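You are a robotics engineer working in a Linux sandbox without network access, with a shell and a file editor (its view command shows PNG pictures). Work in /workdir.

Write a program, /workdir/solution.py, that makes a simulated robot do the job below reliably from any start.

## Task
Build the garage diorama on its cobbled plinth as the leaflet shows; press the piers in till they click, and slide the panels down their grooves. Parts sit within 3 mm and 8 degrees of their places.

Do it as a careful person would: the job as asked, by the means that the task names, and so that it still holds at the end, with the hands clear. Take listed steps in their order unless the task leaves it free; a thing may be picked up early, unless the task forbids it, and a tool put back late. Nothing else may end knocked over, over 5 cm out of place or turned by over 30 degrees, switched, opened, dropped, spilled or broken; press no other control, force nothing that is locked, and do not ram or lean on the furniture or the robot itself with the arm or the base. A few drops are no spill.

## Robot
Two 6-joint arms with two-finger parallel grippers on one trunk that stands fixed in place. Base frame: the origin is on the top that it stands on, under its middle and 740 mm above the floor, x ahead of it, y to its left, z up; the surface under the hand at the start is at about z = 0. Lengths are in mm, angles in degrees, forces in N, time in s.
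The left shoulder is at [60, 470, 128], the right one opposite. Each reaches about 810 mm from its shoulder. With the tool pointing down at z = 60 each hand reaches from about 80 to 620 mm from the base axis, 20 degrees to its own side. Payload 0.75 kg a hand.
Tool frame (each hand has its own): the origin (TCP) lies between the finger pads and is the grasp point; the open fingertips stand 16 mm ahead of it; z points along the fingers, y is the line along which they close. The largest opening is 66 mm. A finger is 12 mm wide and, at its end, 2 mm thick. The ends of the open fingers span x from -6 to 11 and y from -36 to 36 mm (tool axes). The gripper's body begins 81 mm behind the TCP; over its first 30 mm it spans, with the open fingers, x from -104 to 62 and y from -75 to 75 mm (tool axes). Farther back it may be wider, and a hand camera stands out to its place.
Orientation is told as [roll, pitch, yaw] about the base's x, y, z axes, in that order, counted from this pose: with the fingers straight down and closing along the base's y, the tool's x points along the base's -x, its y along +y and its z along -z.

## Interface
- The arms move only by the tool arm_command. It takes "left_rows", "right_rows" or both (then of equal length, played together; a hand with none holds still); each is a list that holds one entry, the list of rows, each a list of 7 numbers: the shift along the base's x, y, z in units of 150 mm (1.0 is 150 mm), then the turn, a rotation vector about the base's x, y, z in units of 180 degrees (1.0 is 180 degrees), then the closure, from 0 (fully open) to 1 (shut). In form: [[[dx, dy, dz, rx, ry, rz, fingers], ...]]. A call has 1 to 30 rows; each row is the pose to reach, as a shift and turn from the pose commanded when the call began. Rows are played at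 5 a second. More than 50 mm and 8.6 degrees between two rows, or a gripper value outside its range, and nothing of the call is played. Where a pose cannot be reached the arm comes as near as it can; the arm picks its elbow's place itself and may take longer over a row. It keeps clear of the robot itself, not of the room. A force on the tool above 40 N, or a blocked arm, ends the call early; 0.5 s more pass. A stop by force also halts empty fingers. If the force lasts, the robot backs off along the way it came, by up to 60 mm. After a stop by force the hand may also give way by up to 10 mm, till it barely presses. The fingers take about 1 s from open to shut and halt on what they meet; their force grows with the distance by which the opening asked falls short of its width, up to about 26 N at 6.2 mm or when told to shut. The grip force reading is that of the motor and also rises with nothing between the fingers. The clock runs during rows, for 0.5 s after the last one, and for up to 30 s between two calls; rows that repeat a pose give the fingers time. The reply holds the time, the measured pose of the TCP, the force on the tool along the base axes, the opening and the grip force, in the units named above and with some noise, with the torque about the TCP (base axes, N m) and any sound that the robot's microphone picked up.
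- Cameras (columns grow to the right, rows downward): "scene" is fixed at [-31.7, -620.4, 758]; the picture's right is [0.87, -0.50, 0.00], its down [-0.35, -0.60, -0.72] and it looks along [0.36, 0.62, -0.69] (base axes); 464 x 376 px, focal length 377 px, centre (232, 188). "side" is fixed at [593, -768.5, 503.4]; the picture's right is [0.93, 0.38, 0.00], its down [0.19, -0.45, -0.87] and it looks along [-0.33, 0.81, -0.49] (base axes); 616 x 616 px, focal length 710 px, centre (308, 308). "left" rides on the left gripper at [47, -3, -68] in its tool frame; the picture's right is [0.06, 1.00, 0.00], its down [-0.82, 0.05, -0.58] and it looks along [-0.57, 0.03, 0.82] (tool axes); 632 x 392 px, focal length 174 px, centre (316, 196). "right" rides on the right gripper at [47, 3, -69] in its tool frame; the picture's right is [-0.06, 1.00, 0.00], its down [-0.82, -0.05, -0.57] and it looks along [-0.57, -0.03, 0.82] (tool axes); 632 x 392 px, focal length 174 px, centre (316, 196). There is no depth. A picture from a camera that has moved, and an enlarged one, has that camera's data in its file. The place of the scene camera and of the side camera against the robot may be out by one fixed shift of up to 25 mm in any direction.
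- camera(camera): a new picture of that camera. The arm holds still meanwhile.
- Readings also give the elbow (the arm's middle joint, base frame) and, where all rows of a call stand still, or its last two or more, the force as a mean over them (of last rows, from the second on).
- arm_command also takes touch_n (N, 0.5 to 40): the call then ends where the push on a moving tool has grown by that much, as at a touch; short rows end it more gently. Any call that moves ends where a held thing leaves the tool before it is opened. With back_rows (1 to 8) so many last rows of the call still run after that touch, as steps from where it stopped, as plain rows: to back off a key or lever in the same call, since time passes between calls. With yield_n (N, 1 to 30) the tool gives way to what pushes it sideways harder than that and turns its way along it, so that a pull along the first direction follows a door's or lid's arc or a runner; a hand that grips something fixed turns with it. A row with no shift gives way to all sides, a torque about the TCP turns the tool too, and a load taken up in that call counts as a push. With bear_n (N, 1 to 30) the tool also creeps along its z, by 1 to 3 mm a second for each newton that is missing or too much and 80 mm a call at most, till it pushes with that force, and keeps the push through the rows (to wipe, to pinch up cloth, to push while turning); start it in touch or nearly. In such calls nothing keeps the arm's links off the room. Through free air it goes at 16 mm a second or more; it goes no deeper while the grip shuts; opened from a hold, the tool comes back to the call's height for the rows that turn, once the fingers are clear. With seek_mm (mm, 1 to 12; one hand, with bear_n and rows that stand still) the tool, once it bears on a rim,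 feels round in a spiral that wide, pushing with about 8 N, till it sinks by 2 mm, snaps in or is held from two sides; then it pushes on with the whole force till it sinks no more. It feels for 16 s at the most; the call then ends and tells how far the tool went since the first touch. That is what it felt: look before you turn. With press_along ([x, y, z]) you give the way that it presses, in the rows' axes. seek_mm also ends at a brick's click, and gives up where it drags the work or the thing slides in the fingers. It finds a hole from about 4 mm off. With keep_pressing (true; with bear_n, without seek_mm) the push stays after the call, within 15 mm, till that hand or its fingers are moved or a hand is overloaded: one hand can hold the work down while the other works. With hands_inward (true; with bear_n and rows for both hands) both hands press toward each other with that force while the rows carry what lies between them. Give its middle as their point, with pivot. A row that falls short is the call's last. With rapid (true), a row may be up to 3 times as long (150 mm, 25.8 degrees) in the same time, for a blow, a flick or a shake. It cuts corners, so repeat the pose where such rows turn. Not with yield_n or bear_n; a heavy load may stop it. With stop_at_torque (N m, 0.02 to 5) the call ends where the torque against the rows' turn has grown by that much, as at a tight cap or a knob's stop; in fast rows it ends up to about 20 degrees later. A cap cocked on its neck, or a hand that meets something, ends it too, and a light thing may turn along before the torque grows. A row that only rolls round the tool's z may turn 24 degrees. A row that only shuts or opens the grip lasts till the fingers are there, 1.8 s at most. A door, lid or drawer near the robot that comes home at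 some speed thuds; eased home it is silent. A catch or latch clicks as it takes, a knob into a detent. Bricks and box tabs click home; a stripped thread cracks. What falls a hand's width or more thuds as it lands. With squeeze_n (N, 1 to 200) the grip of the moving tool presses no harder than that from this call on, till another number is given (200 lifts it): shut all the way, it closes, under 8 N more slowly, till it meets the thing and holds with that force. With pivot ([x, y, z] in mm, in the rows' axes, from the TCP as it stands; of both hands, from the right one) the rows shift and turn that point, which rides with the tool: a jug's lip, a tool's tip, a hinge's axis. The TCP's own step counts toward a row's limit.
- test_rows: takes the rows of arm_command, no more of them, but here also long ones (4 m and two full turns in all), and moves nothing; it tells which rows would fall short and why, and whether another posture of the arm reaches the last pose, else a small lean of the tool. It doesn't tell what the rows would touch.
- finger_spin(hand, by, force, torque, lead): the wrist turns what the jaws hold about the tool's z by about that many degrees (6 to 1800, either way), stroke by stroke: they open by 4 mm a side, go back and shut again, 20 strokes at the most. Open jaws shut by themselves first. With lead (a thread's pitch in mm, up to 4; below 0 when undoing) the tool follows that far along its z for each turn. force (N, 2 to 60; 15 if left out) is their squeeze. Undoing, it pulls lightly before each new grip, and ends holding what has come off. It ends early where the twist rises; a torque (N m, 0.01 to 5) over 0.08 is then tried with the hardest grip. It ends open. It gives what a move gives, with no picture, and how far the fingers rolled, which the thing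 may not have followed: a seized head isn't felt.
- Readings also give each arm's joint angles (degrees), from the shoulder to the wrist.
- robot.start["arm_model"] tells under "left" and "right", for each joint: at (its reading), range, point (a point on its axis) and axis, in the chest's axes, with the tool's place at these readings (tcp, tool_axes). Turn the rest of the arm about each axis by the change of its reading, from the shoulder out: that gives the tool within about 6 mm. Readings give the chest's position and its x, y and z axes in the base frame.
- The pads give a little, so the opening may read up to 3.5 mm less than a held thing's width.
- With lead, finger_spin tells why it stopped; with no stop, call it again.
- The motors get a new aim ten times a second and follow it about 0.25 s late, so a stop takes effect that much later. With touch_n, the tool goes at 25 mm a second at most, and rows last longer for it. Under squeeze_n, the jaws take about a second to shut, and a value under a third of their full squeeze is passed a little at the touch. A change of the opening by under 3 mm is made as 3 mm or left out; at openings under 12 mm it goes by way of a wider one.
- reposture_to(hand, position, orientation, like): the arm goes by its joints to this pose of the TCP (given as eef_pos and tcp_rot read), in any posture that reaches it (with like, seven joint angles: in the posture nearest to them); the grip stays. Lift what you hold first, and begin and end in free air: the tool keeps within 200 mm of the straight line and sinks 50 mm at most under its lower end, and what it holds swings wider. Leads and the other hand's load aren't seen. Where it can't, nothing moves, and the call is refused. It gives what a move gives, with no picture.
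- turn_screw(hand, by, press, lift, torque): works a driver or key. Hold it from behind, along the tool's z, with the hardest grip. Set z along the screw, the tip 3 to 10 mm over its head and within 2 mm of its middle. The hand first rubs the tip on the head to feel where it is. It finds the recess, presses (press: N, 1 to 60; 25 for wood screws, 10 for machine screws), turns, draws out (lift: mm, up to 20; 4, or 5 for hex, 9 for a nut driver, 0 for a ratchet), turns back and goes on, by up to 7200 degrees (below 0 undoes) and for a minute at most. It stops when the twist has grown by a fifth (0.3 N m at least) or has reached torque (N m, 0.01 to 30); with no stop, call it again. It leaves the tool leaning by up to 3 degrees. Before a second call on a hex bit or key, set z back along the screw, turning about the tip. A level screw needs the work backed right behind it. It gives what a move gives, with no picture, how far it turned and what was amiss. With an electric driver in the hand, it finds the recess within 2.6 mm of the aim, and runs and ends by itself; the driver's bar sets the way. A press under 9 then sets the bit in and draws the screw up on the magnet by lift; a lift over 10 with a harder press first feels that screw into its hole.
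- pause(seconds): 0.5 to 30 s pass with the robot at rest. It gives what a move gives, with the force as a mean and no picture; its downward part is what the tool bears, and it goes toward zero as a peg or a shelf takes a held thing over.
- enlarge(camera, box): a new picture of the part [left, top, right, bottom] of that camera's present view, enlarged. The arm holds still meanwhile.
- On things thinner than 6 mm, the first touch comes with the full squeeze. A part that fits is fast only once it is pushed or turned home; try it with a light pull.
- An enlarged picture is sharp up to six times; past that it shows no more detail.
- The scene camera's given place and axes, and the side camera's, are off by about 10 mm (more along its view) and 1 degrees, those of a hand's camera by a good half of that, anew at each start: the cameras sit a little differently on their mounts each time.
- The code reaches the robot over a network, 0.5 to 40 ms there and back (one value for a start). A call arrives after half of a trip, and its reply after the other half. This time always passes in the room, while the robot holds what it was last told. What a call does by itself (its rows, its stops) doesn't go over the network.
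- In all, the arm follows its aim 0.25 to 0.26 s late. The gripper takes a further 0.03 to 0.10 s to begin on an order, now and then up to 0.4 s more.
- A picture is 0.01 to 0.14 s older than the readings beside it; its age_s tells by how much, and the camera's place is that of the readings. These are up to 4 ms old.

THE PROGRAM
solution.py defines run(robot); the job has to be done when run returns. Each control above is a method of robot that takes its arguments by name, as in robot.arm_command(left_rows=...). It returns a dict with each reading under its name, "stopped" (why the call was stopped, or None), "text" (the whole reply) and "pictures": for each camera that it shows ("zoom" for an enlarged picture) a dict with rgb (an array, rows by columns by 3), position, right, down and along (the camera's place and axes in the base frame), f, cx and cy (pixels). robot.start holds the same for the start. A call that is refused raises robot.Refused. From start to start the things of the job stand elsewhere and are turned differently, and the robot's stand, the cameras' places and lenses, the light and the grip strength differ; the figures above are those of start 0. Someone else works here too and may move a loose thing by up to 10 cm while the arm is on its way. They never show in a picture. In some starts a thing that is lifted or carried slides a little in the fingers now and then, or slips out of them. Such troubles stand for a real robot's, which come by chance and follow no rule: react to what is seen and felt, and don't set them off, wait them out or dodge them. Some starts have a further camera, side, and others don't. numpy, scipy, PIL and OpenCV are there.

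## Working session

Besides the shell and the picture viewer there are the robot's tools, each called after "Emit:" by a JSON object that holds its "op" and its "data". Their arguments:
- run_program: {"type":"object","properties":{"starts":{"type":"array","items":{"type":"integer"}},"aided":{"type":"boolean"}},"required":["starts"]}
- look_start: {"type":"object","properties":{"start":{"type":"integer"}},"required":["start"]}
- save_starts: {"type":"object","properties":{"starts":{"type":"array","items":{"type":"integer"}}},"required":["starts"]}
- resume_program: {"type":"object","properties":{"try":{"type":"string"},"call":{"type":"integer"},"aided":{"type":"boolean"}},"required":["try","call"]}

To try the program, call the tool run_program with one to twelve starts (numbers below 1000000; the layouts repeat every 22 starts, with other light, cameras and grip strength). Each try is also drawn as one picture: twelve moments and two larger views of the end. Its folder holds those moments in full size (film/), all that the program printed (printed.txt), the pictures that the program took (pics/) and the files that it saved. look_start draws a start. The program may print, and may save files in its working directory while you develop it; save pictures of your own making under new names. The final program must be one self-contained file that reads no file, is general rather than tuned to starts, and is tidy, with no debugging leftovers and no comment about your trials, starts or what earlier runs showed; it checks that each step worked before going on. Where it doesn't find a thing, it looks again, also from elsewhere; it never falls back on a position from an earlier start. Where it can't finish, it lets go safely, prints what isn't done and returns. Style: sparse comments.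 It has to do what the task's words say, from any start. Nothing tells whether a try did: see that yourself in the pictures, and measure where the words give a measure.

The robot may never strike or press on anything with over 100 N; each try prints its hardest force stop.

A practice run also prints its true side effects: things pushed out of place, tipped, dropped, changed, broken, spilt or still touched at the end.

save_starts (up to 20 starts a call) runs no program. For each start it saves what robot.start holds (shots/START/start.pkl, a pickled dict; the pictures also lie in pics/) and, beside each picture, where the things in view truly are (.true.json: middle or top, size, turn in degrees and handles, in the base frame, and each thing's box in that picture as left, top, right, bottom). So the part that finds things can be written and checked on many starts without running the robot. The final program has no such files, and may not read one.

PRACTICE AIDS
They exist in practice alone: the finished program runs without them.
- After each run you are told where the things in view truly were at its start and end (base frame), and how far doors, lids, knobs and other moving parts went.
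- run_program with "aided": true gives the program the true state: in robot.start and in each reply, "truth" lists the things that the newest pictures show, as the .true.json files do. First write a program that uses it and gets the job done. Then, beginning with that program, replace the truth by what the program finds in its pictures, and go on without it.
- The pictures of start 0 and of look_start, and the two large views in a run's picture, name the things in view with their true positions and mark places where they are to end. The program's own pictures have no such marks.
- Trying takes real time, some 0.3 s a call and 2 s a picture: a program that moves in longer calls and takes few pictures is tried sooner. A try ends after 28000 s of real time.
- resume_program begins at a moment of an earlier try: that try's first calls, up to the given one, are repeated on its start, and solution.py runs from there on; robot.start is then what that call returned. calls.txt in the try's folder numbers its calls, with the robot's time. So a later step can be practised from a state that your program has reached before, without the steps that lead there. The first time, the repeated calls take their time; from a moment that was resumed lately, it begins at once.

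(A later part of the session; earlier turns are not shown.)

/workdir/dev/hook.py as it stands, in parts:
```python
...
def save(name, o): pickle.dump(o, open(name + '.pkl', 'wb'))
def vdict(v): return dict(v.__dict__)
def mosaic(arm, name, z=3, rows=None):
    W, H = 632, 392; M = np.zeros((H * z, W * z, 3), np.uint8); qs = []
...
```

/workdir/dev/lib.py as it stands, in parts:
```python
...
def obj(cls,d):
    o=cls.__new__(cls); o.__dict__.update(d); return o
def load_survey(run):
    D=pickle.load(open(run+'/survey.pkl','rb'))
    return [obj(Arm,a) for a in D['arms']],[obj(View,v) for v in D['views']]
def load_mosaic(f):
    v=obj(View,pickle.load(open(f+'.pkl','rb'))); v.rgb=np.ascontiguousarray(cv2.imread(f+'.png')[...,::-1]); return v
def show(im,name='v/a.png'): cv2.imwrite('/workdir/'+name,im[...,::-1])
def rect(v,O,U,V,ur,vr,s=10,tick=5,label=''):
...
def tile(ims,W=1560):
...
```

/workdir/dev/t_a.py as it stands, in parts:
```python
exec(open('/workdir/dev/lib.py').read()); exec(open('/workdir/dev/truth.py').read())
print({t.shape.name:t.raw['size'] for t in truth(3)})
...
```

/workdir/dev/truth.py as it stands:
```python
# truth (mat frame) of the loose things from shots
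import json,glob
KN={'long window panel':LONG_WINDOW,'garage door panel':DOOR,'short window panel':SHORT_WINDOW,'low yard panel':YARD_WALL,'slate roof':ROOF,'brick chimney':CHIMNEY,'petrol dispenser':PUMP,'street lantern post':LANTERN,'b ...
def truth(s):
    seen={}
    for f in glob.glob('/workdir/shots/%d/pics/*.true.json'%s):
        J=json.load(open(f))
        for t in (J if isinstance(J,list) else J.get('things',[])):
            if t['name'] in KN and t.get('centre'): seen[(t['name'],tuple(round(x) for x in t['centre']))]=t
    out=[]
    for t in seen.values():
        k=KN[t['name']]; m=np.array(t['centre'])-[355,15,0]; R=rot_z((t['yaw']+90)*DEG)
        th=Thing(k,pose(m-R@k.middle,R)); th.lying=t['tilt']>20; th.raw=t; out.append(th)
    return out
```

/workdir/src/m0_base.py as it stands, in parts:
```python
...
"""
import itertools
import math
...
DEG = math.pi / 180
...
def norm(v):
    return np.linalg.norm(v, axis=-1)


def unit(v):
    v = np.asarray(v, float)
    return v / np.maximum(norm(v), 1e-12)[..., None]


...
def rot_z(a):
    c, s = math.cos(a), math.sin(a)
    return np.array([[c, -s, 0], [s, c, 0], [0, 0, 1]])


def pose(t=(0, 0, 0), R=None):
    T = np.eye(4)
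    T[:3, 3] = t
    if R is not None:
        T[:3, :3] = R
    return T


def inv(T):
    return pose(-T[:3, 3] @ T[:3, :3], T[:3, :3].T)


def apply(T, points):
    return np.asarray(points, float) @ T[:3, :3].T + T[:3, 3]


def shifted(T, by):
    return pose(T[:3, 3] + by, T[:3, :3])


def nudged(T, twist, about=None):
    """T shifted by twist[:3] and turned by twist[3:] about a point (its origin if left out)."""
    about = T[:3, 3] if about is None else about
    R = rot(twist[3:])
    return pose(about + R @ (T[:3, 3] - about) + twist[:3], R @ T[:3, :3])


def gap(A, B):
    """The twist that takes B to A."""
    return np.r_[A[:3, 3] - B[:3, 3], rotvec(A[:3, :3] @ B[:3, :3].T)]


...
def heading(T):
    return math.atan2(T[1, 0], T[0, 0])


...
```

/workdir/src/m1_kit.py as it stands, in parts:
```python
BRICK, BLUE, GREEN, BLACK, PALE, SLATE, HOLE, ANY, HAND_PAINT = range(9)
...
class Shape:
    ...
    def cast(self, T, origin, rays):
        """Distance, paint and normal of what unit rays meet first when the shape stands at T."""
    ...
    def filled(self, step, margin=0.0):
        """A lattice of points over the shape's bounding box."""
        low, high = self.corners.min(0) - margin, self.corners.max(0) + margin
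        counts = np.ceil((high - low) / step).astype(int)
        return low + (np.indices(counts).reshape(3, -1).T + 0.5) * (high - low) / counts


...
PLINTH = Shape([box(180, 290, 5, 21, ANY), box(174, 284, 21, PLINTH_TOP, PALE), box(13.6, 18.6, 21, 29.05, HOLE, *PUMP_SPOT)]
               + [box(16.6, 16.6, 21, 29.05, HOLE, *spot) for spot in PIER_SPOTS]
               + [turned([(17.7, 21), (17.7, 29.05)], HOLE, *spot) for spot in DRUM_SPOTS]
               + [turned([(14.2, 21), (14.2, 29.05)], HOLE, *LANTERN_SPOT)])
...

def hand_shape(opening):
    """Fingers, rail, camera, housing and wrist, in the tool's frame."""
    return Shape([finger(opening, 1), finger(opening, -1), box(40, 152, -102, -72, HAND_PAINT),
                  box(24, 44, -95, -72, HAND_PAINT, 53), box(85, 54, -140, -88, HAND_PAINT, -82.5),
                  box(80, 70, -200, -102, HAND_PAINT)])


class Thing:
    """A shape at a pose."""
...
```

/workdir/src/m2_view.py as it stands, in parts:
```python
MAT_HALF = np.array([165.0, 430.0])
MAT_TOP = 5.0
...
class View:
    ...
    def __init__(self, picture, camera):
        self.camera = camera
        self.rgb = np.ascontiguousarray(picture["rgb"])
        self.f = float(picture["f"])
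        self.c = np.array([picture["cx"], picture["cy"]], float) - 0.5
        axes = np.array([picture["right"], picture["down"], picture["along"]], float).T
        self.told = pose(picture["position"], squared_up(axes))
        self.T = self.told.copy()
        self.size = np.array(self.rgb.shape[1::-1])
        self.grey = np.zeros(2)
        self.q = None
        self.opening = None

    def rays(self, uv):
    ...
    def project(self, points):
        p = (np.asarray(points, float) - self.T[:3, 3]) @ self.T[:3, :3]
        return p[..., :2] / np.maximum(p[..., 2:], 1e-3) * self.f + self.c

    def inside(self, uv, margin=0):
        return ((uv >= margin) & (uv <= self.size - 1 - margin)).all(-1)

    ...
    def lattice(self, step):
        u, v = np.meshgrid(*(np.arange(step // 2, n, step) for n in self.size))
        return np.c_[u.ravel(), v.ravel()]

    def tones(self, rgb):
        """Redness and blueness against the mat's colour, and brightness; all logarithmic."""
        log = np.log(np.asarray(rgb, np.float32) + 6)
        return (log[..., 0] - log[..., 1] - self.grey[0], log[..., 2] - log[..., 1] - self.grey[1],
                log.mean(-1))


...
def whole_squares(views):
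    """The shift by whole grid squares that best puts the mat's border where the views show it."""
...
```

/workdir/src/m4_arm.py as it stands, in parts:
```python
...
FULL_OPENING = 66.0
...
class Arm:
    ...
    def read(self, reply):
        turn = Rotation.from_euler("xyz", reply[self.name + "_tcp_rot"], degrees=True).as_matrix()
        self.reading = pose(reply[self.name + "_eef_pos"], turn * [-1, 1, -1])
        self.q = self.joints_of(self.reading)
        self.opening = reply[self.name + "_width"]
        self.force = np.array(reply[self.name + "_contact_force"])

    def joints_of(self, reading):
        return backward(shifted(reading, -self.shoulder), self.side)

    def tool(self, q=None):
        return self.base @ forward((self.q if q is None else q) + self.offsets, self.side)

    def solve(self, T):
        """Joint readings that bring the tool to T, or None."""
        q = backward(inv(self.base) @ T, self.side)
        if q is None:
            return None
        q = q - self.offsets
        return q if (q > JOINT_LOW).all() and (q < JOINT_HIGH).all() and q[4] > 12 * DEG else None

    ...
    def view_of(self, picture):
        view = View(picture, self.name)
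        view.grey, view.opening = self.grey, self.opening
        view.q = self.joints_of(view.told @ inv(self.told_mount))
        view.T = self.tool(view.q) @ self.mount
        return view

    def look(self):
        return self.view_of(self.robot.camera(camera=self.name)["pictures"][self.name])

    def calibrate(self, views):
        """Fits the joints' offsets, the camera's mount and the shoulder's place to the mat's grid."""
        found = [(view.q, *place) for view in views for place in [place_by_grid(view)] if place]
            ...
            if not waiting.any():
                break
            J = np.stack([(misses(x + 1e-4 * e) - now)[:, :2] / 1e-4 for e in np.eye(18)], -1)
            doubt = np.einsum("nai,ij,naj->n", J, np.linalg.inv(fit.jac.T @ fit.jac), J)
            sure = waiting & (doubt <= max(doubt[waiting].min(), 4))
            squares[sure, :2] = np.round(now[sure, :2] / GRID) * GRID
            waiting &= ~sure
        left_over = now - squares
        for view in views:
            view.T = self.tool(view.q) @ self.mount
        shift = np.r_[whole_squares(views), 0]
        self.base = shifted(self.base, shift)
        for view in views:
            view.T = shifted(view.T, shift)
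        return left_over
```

```bash
cd /workdir && cat > src/m3_fit.py <<'E'


PROFILE = np.arange(-15, 16)


def likeness(view, rgb):
    """How much colours look like each paint, from 0 to 1."""
    red, blue, light = view.tones(rgb)
    light = light - view.level
    plain = (0.3 - np.hypot(red - 0.05, blue + 0.05)) / 0.15
    scores = [(red + 0.8 * blue - 0.08) / 0.2,
              (blue - red - 0.2) / 0.2,
              np.minimum((-red - blue - 0.15) / 0.15, (0.05 - red) / 0.1),
              np.minimum(plain, (-light - 0.45) / 0.4),
              np.minimum.reduce([(red - blue - 0.06) / 0.07, (0.62 - red + blue) / 0.2, (light + 1.6) / 0.6]),
              np.minimum((0.15 - np.hypot(red, blue - 0.02)) / 0.08, (light + 1.5) / 0.4),
              (-light - 0.2) / 0.4, np.ones_like(red), np.ones_like(red)]
    return np.clip(np.stack(scores, -1), 0, 1)


def first_hits(things, origin, rays):
    reach, paint, normal = (np.array(a) for a in zip(*(t.shape.cast(t.T, origin, rays) for t in things)))
    nearest = reach.argmin(0), np.arange(len(rays))
    return reach[nearest], paint[nearest], normal[nearest]


def outline(thing, view, others):
    """Points of a thing's edges that a view should show, their normals in it, the paints beside them, weights."""
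    eye, marks = view.T[:3, 3], thing.shape.marks @ thing.T[:3, :3].T
    points = marks[:, 0] + thing.T[:3, 3]
    rays = unit(points - eye)
    front = (marks[:, 2:] * rays[:, None]).sum(2) < 0
    sharp = (marks[:, 2] * marks[:, 3]).sum(1) < 0.8
    across = np.cross(rays, marks[:, 1])
    keep = (np.where(sharp, front.any(1), front.sum(1) == 1) & (norm(across) > 0.2)
            & (rays @ view.T[:3, 2] > 0.3) & view.inside(view.project(points), 3))
    points, tangent, across = points[keep], marks[keep, 1], unit(across[keep])
    reach = norm(points - eye)
    aside = across * np.maximum(0.2, reach / view.f)[:, None]
    sides = [first_hits([thing, view.hand, *others], eye, unit(points + s * aside - eye)) for s in (-1, 1)]
    (near_a, paint_a, normal_a), (near_b, paint_b, normal_b) = sides
    slack = 1 + 5 * norm(aside)
    jump = np.maximum(near_a, near_b) > reach + 2 * slack
    weight = np.where((paint_a != paint_b), 1, 0.3 * (jump | ((normal_a * normal_b).sum(1) < 0.8)))
    keep = (weight > 0) & (np.minimum(near_a, near_b) > reach - slack) & (np.maximum(paint_a, paint_b) < HAND_PAINT)
    uv = view.project(points)
    normal = unit((view.project(points + 0.1 * tangent) - uv)[:, ::-1] * [1, -1])
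    normal *= np.sign(((view.project(points + aside) - uv) * normal).sum(1))[:, None]
    return points[keep], normal[keep], np.c_[paint_a, paint_b][keep], weight[keep]


def edge_profiles(view, uv, normal, paints, step):
    """Across each edge: the picture's gradient, and how well it suits the paints."""
    image = view.blurred(0.45 * step)
    spots = (uv[:, None] + step * PROFILE[:, None] * normal[:, None]).astype(np.float32)
    along = (step * normal[:, None, ::-1] * [1, -1]).astype(np.float32)
    rgb = np.mean([cv2.remap(image, spots + k * along, None, cv2.INTER_LINEAR, borderMode=cv2.BORDER_REPLICATE)
                   for k in (-1, 0, 1)], 0)
    slope = norm(np.gradient(rgb, axis=1))
    like = likeness(view, rgb)
    a, b = (np.take_along_axis(like, paints[:, k, None, None], 2)[..., 0] for k in (0, 1))
    before, after = (np.clip(np.arange(len(PROFILE)) + k, 0, len(PROFILE) - 1) for k in (-2, 2))
    shade = np.log(rgb.mean(2) + 6)
    dark = np.isin(paints, (BLACK, HOLE)) @ [1, -1]
    suits = a[:, before] * b[:, after] * np.clip(1 + dark[:, None] * (shade[:, after] - shade[:, before] - 0.25 * dark[:, None]) * 4, 0, 1)
    own = (paints[:, :1] != paints[:, 1:]) * np.maximum((paints[:, :1] < BLACK) * a[:, after], (paints[:, 1:] < BLACK) * b[:, before])
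    strength = slope / (slope + 2 + 0.05 * rgb.mean(2))
    return slope, strength * (0.1 + 0.9 * suits) * (1 - 0.5 * own)


def fit(thing, views, spread, others=(), frame=None, levels=(1, 0.3, 0, 0)):
    """Moves a thing till its edges meet those in the views; spread is in the frame's axes (mm and degrees)."""
    frame = pose(thing.middle) if frame is None else frame
    basis = np.kron(np.eye(2), frame[:3, :3]) * spread * np.repeat([1, DEG], 3)
    start, x, chance = thing.T, np.zeros(6), np.random.default_rng(0)
    for level in levels:
        rows, centre = [], frame[:3, 3] + basis[:3] @ x
        for view in views:
            points, normal, paints, weight = outline(thing, view, others)
            if len(points) < 4:
                continue
            uv = view.project(points)
            pull = np.stack([((view.project(points + 0.1 * e) - uv) * normal).sum(1) / 0.1 for e in np.eye(3)], 1)
            J = np.c_[pull, np.cross(points - centre, pull)] @ basis
            step = max(0.8, level * np.percentile(norm(J), 80) / 5.5)
            slope, score = edge_profiles(view, uv, normal, paints, step)
            noise = np.hypot(0.5, 0.25 * norm(pull) / step) * math.sqrt(1 + weight.sum() / 15)
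            rows.append((J / step, slope, score, weight, noise, np.clip(0.3 * norm(pull) / step, 0.9, 3)))
        if not rows:
            thing.fit = 0.0
            return thing
        J, slope, score, weight, noise, slack = (np.concatenate(a) for a in zip(*rows))
        index, move = np.arange(len(J)), np.zeros(6)
        if level:
            wide = np.pad(ndimage.maximum_filter1d(score, 2, 1) + score, ((0, 0), (1, 1))) / 2
            for scale in (1, 0.4, 0.15):
                tries = move + level * scale * chance.normal(size=(900, 6)) * (np.arange(900) > 0)[:, None]
                cells = np.clip(np.rint(tries @ J.T).astype(int) - PROFILE[0] + 1, 0, len(PROFILE) + 1)
                move = tries[(wide[index, cells] @ weight / weight.sum() - 0.004 * norm(x + tries) ** 2).argmax()]
        left, mid, right = slope[:, :-2], slope[:, 1:-1], slope[:, 2:]
        peaks = PROFILE[1:-1] + (right - left) / 2 / np.maximum(2 * mid - left - right, 1e-6)
        score = score[:, 1:-1] * ((mid >= left) & (mid > right))
        for width in (2, 1.5, 1.2, 1):
            near = score * np.exp(-0.5 * ((peaks - (J @ move)[:, None]) / (width * slack[:, None])) ** 2)
            best = index, near.argmax(1)
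            trust = J.T * weight * near[best] / noise ** 2
            move = np.linalg.solve(trust @ J + np.eye(6), trust @ np.clip(peaks[best], -20, 20) - x)
        x = x + move
        thing.T, thing.fit = nudged(start, basis @ x, frame[:3, 3]), weight @ near[best] / (weight.sum() + 3)
    return thing
E
python3 - <<'E'
s=open('/workdir/src/m2_view.py').read()
s=s.replace('''        self.q = None
        self.opening = None
''','''        self.level = float(np.log(np.percentile(self.rgb[::4, ::4].mean(2), 85) + 6))
        self.q = self.hand = None

    def blurred(self, sigma):
        image = self.rgb.astype(np.float32)
        return cv2.GaussianBlur(image, (0, 0), sigma) if sigma > 0.5 else image
''')
open('/workdir/src/m2_view.py','w').write(s)
s=open('/workdir/src/m4_arm.py').read()
s=s.replace('''        view.grey, view.opening = self.grey, self.opening
        view.q = self.joints_of(view.told @ inv(self.told_mount))
        view.T = self.tool(view.q) @ self.mount
        return view
''','''        view.q = self.joints_of(view.told @ inv(self.told_mount))
        view.hand = Thing(hand_shape(round(min(self.opening + 1, FULL_OPENING))), None)
        return self.place(view)

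    def place(self, view):
        view.grey, view.hand.T = self.grey, self.tool(view.q)
        view.T = view.hand.T @ self.mount
        return view
''')
s=s.replace('''        for view in views:
            view.T = self.tool(view.q) @ self.mount
        shift = np.r_[whole_squares(views), 0]
        self.base = shifted(self.base, shift)
        for view in views:
            view.T = shifted(view.T, shift)
''','''        self.base = shifted(self.base, np.r_[whole_squares([self.place(view) for view in views]), 0])
        for view in views:
            self.place(view)
''')
open('/workdir/src/m4_arm.py','w').write(s)
s=open('/workdir/src/m1_kit.py').read()
s=s.replace("def hand_shape(","@functools.lru_cache(None)\ndef hand_shape(")
open('/workdir/src/m1_kit.py','w').write(s)
s=open('/workdir/src/m0_base.py').read()
s=s.replace("import itertools","import functools\nimport itertools")
open('/workdir/src/m0_base.py','w').write(s)
s=open('/workdir/dev/lib.py').read()
s=s.replace('''    return [obj(Arm,a) for a in D['arms']],[obj(View,v) for v in D['views']]''','''    arms=[obj(Arm,a) for a in D['arms']]
    return arms,[fix(obj(View,v),arms[v['camera']=='right'].tool(v['q'])) for v in D['views']]
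def fix(v,tool):
    v.level=float(np.log(np.percentile(v.rgb[::4,::4].mean(2),85)+6)); v.hand=Thing(hand_shape(round(min(getattr(v,'opening',66)+1,66))),tool); return v''')
s=s.replace("[...,::-1]); return v\ndef show","[...,::-1]); return fix(v,v.tool)\ndef show")
open('/workdir/dev/lib.py','w').write(s)
s=open('/workdir/dev/hook.py').read()
s=s.replace("def vdict(v): return dict(v.__dict__)","def vdict(v):\n    d = dict(v.__dict__); h = d.pop('hand'); d['tool'] = h.T; d['opening'] = 2 * abs(h.shape.solids[0][0][0, 1]) - 1; return d")
open('/workdir/dev/hook.py','w').write(s)
E
cat > dev/t_fit.py <<'E'
exec(open('/workdir/dev/lib.py').read()); exec(open('/workdir/dev/truth.py').read())
import sys,collections
rng=np.random.default_rng(0); R=collections.defaultdict(list); u=np.r_[1,1,1,[57.3]*3]
def best_views(t,views,n=4):
    sc=[]
    for v in views:
        P=apply(t.T,t.shape.corners[::max(1,len(t.shape.corners)//12)]); d=P-v.T[:3,3]; r=norm(d)
        ok=v.inside(v.project(P))&(v.hand.shape.cast(v.hand.T,v.T[:3,3],d/r[:,None])[0]>r); sc.append(ok.mean()**2/r.mean())
    return [views[i] for i in np.argsort(sc)[::-1][:n]]
if __name__=='__main__':
  t0=time.time()
  for s in (0,1,3,4,5,6,7,8):
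    arms,views=load_survey('runs/018_start%d'%s); T=[t for t in truth(s) if not t.lying]+[Thing(PLINTH,pose([45,.5,0]))]
    for t in T:
        th=Thing(t.shape,nudged(t.T,np.r_[rng.normal(size=2)*3,0,0,0,rng.normal()*4*DEG*(.3 if t.shape.radius>80 else 1)],t.middle))
        fit(th,best_views(t,views),[4,4,.3,.3,.3,5*(.3 if t.shape.radius>80 else 1)],[o for o in T if o is not t])
        R[getattr(t.shape,'name','plinth')].append(np.r_[gap(th.T,t.T)*u,th.fit])
  print(time.time()-t0)
  for k,a in R.items():
    a=np.array(a); print('%-20s'%k,len(a),'med',np.median(a,0),'mad',1.5*np.median(abs(a-np.median(a,0)),0),'max',abs(a[:,[0,1,5]]).max(0),'minfit',a[:,6].min().round(2))
E
python3 dev/t_fit.py
```

```text
16.980537176132202
long window panel    8 med [ 0.58  0.23  0.03 -0.01 -0.04 -0.18  0.33] mad [0.28 0.19 0.09 0.01 0.03 0.35 0.09] max [0.95 0.44 0.57] minfit 0.25
door panel           8 med [ 0.57  0.41  0.03 -0.02 -0.17  0.07  0.33] mad [0.3  0.27 0.1  0.02 0.11 0.14 0.08] max [0.89 1.17 0.61] minfit 0.26
short window panel   16 med [ 0.21  0.38 -0.1   0.   -0.   -0.01  0.34] mad [0.14 0.32 0.09 0.02 0.08 0.26 0.03] max [0.65 0.79 0.58] minfit 0.24
yard panel           16 med [ 0.13  0.24  0.14 -0.    0.01 -0.11  0.35] mad [0.08 0.19 0.16 0.01 0.03 0.21 0.08] max [0.33 0.61 0.31] minfit 0.23
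roof                 8 med [ 0.47  0.18  0.18  0.04  0.1  -0.12  0.38] mad [0.23 0.29 0.08 0.09 0.07 0.64 0.07] max [1.18 0.69 0.85] minfit 0.29
chimney              7 med [ 0.23  0.31 -0.05 -0.   -0.01  0.37  0.46] mad [0.09 0.18 0.06 0.15 0.03 0.43 0.07] max [0.38 0.46 1.35] minfit 0.41
pump                 8 med [-0.08  0.41  0.24 -0.   -0.01 -0.44  0.4 ] mad [0.15 0.27 0.07 0.06 0.04 0.55 0.02] max [0.43 0.67 1.29] minfit 0.38
lantern              8 med [ 0.32  0.32  0.06  0.05  0.01 -0.9   0.48] mad [0.08 0.05 0.05 0.04 0.03 2.5  0.07] max [0.42 0.44 3.54] minfit 0.4
drum                 15 med [ 0.15  0.14 -0.01 -0.01 -0.   -1.09  0.46] mad [0.32 0.24 0.18 0.04 0.06 3.78 0.04] max [ 1.51  0.59 10.9 ] minfit 0.22
tall pier            32 med [0.15 0.23 0.04 0.01 0.04 0.21 0.46] mad [0.16 0.12 0.08 0.06 0.1  0.57 0.06] max [0.58 0.47 1.39] minfit 0.34
plinth               8 med [ 0.11 -0.28 -0.09 -0.01 -0.01 -0.05  0.72] mad [0.09 0.06 0.12 0.03 0.02 0.04 0.01] max [0.19 0.45 0.11] minfit 0.68
```

```bash
cd /workdir && cat > src/m5_find.py <<'E'


VOXEL = np.array([3.0, 3.0, 4.0])
FIELD = np.array([[-380.0, -520.0], [260.0, 520.0]])


class Evidence:
    """For each paint and each cell of space, the share of the views that show that paint there."""

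    def __init__(self, views, area=FIELD):
        self.low = np.r_[area[0], 2.0]
        self.size = np.r_[(area[1] - area[0]) // VOXEL[:2], 37].astype(int)
        cells = self.low + np.indices([*self.size[:2], 1]).reshape(3, *self.size[:2]).transpose(1, 2, 0) * VOXEL
        sums = np.zeros((self.size[2], *self.size[:2], 7), np.float32)
        for view in views:
            rays = unit(view.rays(view.lattice(4)) @ view.T[:3, :3].T)
            clear = view.hand.shape.cast(view.hand.T, view.T[:3, 3], rays)[0] == np.inf
            clear = cv2.erode(clear.reshape(view.size[1] // 4, -1).astype(np.float32), np.ones((3, 3)))
            clear = cv2.resize(clear, view.size.tolist())[..., None]
            image = np.dstack([likeness(view, view.blurred(0.6))[..., :HOLE] * clear, clear])
            parts = np.ascontiguousarray(image[..., :4]), np.ascontiguousarray(image[..., 4:])
            level = ((cells - view.T[:3, 3]) @ view.T[:3, :3]).astype(np.float32)
            for k, total in enumerate(sums):
                p = level + np.float32(k * VOXEL[2] * view.T[2, :3])
                uv = p[..., :2] / np.maximum(p[..., 2:], 1) * np.float32(view.f) + view.c.astype(np.float32)
                weight = (p[..., 2:] > 30) * 1e4 / (np.einsum("ijk,ijk->ij", p, p)[..., None] + 2e4)
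                total += weight * np.dstack([cv2.remap(part, uv, None, cv2.INTER_LINEAR) for part in parts])
        self.share = (sums[..., :-1] / (sums[..., -1:] + 0.03)).transpose(3, 1, 2, 0)

    def at(self, paints, points):
        i, j, k = np.moveaxis(np.clip(np.rint((points - self.low) / VOXEL).astype(int), 0, self.size - 1), -1, 0)
        return self.share[paints, i, j, k]

    def spots(self, paint):
        """Places over which the paint stands out."""
        top = self.share[paint].max(2)
        found = (top > 0.45) & (top > ndimage.uniform_filter(top, 15) + 0.08)
        return self.low[:2] + np.argwhere(found) * VOXEL[:2]


@functools.lru_cache(None)
def probes(kind):
    """Points in and beside a part, each with a paint and a weight for or against it."""
    main = kind.paints[kind.paints < PALE][0]
    points = kind.filled(2.0, 8.0)
    outside = kind.outside(points)
    paints = np.where((outside < 0).any(1), kind.paints[::-1][(outside[:, ::-1] < 0).argmax(1)], ANY)
    away = outside[:, kind.paints == main].min(1)
    groups = [(paints == main, main, 1), ((away > 3) & (away < 8) & (paints != main) & (points[:, 2] > 0), main, -1),
              ((away < 0) & np.isin(paints, (ANY, GREEN)), main, -0.3), (paints == GREEN, GREEN, 0.3)]
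    if kind is ROOF:
        groups += [(paints == PALE, PALE, 0.5), (paints == SLATE, SLATE, 0.5), (paints == SLATE, PALE, -0.5)]
    chance, rows = np.random.default_rng(0), []
    for members, paint, weight in groups:
        chosen = chance.permutation(points[members])[:int(90 * abs(weight))]
        rows += [[*point, paint, weight / len(chosen)] for point in chosen]
    rows = np.array(rows)
    return main, points[paints == main].mean(0), rows[:, :3], rows[:, 3].astype(int), rows[:, 4]


def floor_at(points, plinth):
    level = MAT_TOP * (np.abs(points[..., :2]) < MAT_HALF).all(-1)
    local = (points[..., :2] - plinth.T[:2, 3]) @ plinth.T[:2, :2]
    return np.where((np.abs(local) < PLINTH.solids[1][0][-1, :2]).all(-1), PLINTH_TOP, level)


def showing(thing, views, count):
    """The views that show most of a thing from nearby."""
    corners = apply(thing.T, thing.shape.corners[::len(thing.shape.corners) // 16 + 1])

    def worth(view):
        offset = corners - view.T[:3, 3]
        clear = view.hand.shape.cast(view.hand.T, view.T[:3, 3], unit(offset))[0] > norm(offset)
        return (clear & view.inside(view.project(corners))).mean() ** 2 * view.f / norm(offset).mean()

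    return sorted(views, key=worth, reverse=True)[:count]


def resting_spread(thing, plinth, shift, turn):
    """How far off a resting part may be, in mm and degrees; one that lies or overhangs may also lean."""
    uneven = np.ptp(floor_at(apply(thing.T, thing.shape.corners), plinth)) > 0
    lean = 3.0 if uneven else 1.5 if thing.T[2, 2] < 0.99 else 0.5
    return [shift, shift, 2.0 if uneven else 0.4, lean, lean, turn]


def find_plinth(evidence, views):
    level = evidence.share[PALE, :, :, int((PLINTH_TOP - evidence.low[2]) / VOXEL[2])]
    cells = evidence.low[:2] + np.indices(level.shape).transpose(1, 2, 0) * VOXEL[:2]
    top = ndimage.binary_opening(ndimage.binary_fill_holes((level > 0.5) & (np.abs(cells) < MAT_HALF).all(2)), iterations=3)
    labels, count = ndimage.label(top)
    if not count:
        return None
    middle, size, angle = cv2.minAreaRect(cells[labels == np.bincount(labels[top]).argmax()].astype(np.float32))
    guesses = [Thing(PLINTH, pose([*middle, 0], rot_z((angle + 90 * (size[0] > size[1]) + turn) * DEG))) for turn in (0, 180)]
    best = max((fit(guess, showing(guess, views, 6), [6, 6, 0.3, 0.1, 0.1, 2]) for guess in guesses), key=lambda t: t.fit)
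    return best if best.fit > 0.5 else None


def guesses_for(kind, evidence, plinth, count):
    """The resting poses of a part that agree best with the evidence."""
    main, heart, points, paints, weights = probes(kind)
    spots, found = evidence.spots(main), []
    floors = floor_at(spots, plinth)
    for rest in kind.rests if len(spots) else []:
        turns = kind.turns if rest[2, 2] > 0.5 else 1
        for yaw in np.arange(0, 360 / turns, 7.5 if kind.radius > 35 else 15) * DEG:
            R = rot_z(yaw) @ rest
            origins = np.c_[spots - (R @ heart)[:2], floors - (kind.corners @ R[2]).min()]
            rough = evidence.at(paints[::6], origins[:, None] + points[::6] @ R.T) @ weights[::6]
            origins = origins[np.argsort(-rough)[:150]]
            scores = evidence.at(paints, origins[:, None] + points @ R.T) @ weights
            found += [(score, origin, R) for score, origin in zip(scores, origins) if score > 0.15]
    chosen = []
    for score, origin, R in sorted(found, key=lambda f: -f[0]):
        T = pose(origin, R)
        if len(chosen) < count and not any(norm(apply(T, kind.middle) - other.middle) < 0.3 * kind.radius + 8
                                           and R[:, 2] @ other.T[:3, 2] > 0.5 for other in chosen):
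            chosen.append(Thing(kind, T))
            chosen[-1].evidence = score
    return chosen


def overlap(a, b):
    """Whether two things would stand in each other."""
    if norm(a.middle - b.middle) > a.shape.radius + b.shape.radius:
        return False
    a, b = sorted((a, b), key=lambda t: t.shape.radius)
    points = a.shape.filled(3.0)
    points = points[a.shape.outside(points).min(1) < 0]
    return (b.shape.outside(apply(inv(b.T) @ a.T, points)).min(1) < 2).mean() > 0.25


def find_parts(wanted, evidence, views, plinth, known=()):
    """Looks for the wanted kinds of parts, beside the known things."""
    rivals, found = [], []
    for kind in dict.fromkeys(wanted):
        for guess in guesses_for(kind, evidence, plinth, 2 * wanted.count(kind) + 4):
            if not any(overlap(guess, other) for other in known):
                spread = resting_spread(guess, plinth, 3, 5 if kind.radius > 35 else 8)
                rivals.append(fit(guess, showing(guess, views, 4), spread, [plinth, *known]))
    for rival in sorted(rivals, key=lambda t: -t.fit - 0.3 * t.evidence):
        spare = wanted.count(rival.shape) > sum(other.shape is rival.shape for other in found)
        if spare and rival.fit > 0.2 and not any(overlap(rival, other) for other in found):
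            found.append(rival)
    return found, rivals
E
cat > dev/t_find.py <<'E'
exec(open('/workdir/dev/lib.py').read()); exec(open('/workdir/dev/truth.py').read())
import sys
KIT=[TALL_PIER]*4+[SHORT_PIER]*2+[DOOR,LONG_WINDOW,SHORT_WINDOW,SHORT_WINDOW,YARD_WALL,YARD_WALL,ROOF,CHIMNEY,DRUM,DRUM,PUMP,LANTERN]
for run in sys.argv[1:]:
    s=int(run.split('start')[1]); arms,views=load_survey('runs/'+run); T=truth(s); t0=time.time()
    E=Evidence(views); t1=time.time(); pl=find_plinth(E,views); found,riv=find_parts(KIT,E,views,pl)
    print(run,'t',round(t1-t0,1),round(time.time()-t1,1),'plinth',pl.T[:3,3],round(heading(pl.T)/DEG,2),round(pl.fit,2),'n',len(found))
    ok=[]
    for f in found:
        m=[t for t in T if t.shape is f.shape and norm(t.middle-f.middle)<(8 if t.lying else 2.5)]
        if m: ok.append('%s %.2f/%.2f'%(f.shape.name[:7],f.fit,f.evidence))
        else: print('    ??',f.shape.name,f.middle,f.T[:3,2],'%.2f/%.2f'%(f.fit,f.evidence))
    print('   ',' '.join(ok))
    print('    missed',[(t.shape.name,t.middle.round()) for t in T if not any(f.shape is t.shape and norm(t.middle-f.middle)<8 for f in found)])
    print('    losers',' '.join('%s%s%.2f/%.2f'%(f.shape.name[:7],f.middle.round().astype(int),f.fit,f.evidence) for f in sorted([r for r in riv if r not in found],key=lambda t:-t.fit-.3*t.evidence)[:4]))
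E
python3 dev/t_find.py 018_start0 018_start3 018_start7
```

```text
018_start0 t 7.7 10.6 plinth [44.98  0.14 -0.23] -0.02 0.73 n 11
    ?? short pier [-315.67 -166.9     7.98] [ 0.87  0.5  -0.01] 0.45/0.51
    ?? short pier [-248.5  -116.53    8.31] [-0.71 -0.7   0.04] 0.41/0.58
    ?? tall pier [-111.24   81.39   42.91] [ 0. -0.  1.] 0.26/0.50
    ?? tall pier [-112.97   25.29   42.97] [0. 0. 1.] 0.24/0.52
    roof 0.31/1.21 drum 0.49/0.50 tall pi 0.46/0.55 drum 0.44/0.59 door pa 0.37/0.39 short w 0.35/0.16 long wi 0.32/0.16
    missed [('short window panel', array([120., 228.,  39.])), ('yard panel', array([-40., 355.,  23.])), ('yard panel', array([-40., 235.,  23.])), ('chimney', array([ -15., -401.,   22.])), ('pump', array([ -30., -290.,   36.])), ('lantern', array([ -30., -360.,   58.])), ('tall pier', array([-112.,  -28.,   43.]))]
    losers short p[-251 -119    8]0.35/0.57 drum[-152 -326   15]0.38/0.45 drum[-126 -415   12]0.38/0.48 roof[  76 -356   28]0.17/1.15
018_start3 t 7.5 10.2 plinth [45.06  0.23 -0.05] -0.09 0.72 n 14
    ?? short pier [-286.32 -329.17    8.4 ] [ 0.22  0.97 -0.07] 0.46/0.54
    ?? tall pier [-116.79  -26.44   43.16] [-0. -0.  1.] 0.23/0.59
    ?? tall pier [-114.4    85.4    42.84] [0. 0. 1.] 0.20/0.48
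    roof 0.46/1.33 lantern 0.55/0.46 drum 0.50/0.63 drum 0.51/0.60 pump 0.48/0.49 chimney 0.45/0.53 tall pi 0.34/0.50 door pa 0.28/0.35 short w 0.29/0.19 long wi 0.26/0.15 short w 0.25/0.18
    missed [('yard panel', array([-40., 355.,  23.])), ('yard panel', array([-40., 235.,  23.])), ('tall pier', array([-112.,   28.,   43.]))]
    losers short p[-286 -327    8]0.40/0.54 roof[ 102 -344   28]0.19/1.12 chimney[-288 -339    8]0.35/0.48 roof[-109  -69   28]0.19/0.91
018_start7 t 7.5 10.9 plinth [45.2   0.12 -0.03] -0.04 0.79 n 12
    ?? short pier [-237.02   18.32    7.96] [ 0.86 -0.51 -0.  ] 0.42/0.60
    ?? chimney [-155.71 -379.14   12.25] [-0.32 -0.95 -0.04] 0.35/0.42
    roof 0.46/1.33 tall pi 0.52/0.58 drum 0.52/0.59 drum 0.54/0.51 tall pi 0.50/0.56 tall pi 0.49/0.51 door pa 0.44/0.46 pump 0.28/0.54 long wi 0.38/0.17 short w 0.36/0.17
    missed [('short window panel', array([120., 228.,  39.])), ('yard panel', array([-40., 355.,  23.])), ('yard panel', array([-40., 235.,  23.])), ('chimney', array([  13., -232.,   22.])), ('lantern', array([ -30., -360.,   58.])), ('tall pier', array([-112.,   28.,   43.]))]
    losers drum[-188 -104    8]0.54/0.48 short p[-234   17    8]0.43/0.58 roof[  93 -330   29]0.22/1.13 chimney[-246   24    8]0.33/0.49
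```

```bash
cd /workdir
cat > dev/t_a.py <<'E'
exec(open('/workdir/dev/lib.py').read()); exec(open('/workdir/dev/truth.py').read())
arms,views=load_survey('runs/018_start0'); E=Evidence(views)
ims=[]
for k in (2,6,12):
    im=np.dstack([E.share[BRICK,:,:,k],E.share[BLACK,:,:,k],E.share[BLUE,:,:,k]])[::-1,::-1]
    ims.append(cv2.resize((np.clip(im,0,1)*255).astype(np.uint8),None,fx=2.2,fy=2.2,interpolation=cv2.INTER_NEAREST))
im=np.dstack([E.share[PALE,:,:,6],E.share[SLATE,:,:,6],E.share[GREEN,:,:,6]])[::-1,::-1]
ims.append(cv2.resize((np.clip(im,0,1)*255).astype(np.uint8),None,fx=2.2,fy=2.2,interpolation=cv2.INTER_NEAREST))
show(tile(ims,1560))
E
python3 dev/t_a.py
```

```text
(no output)
```

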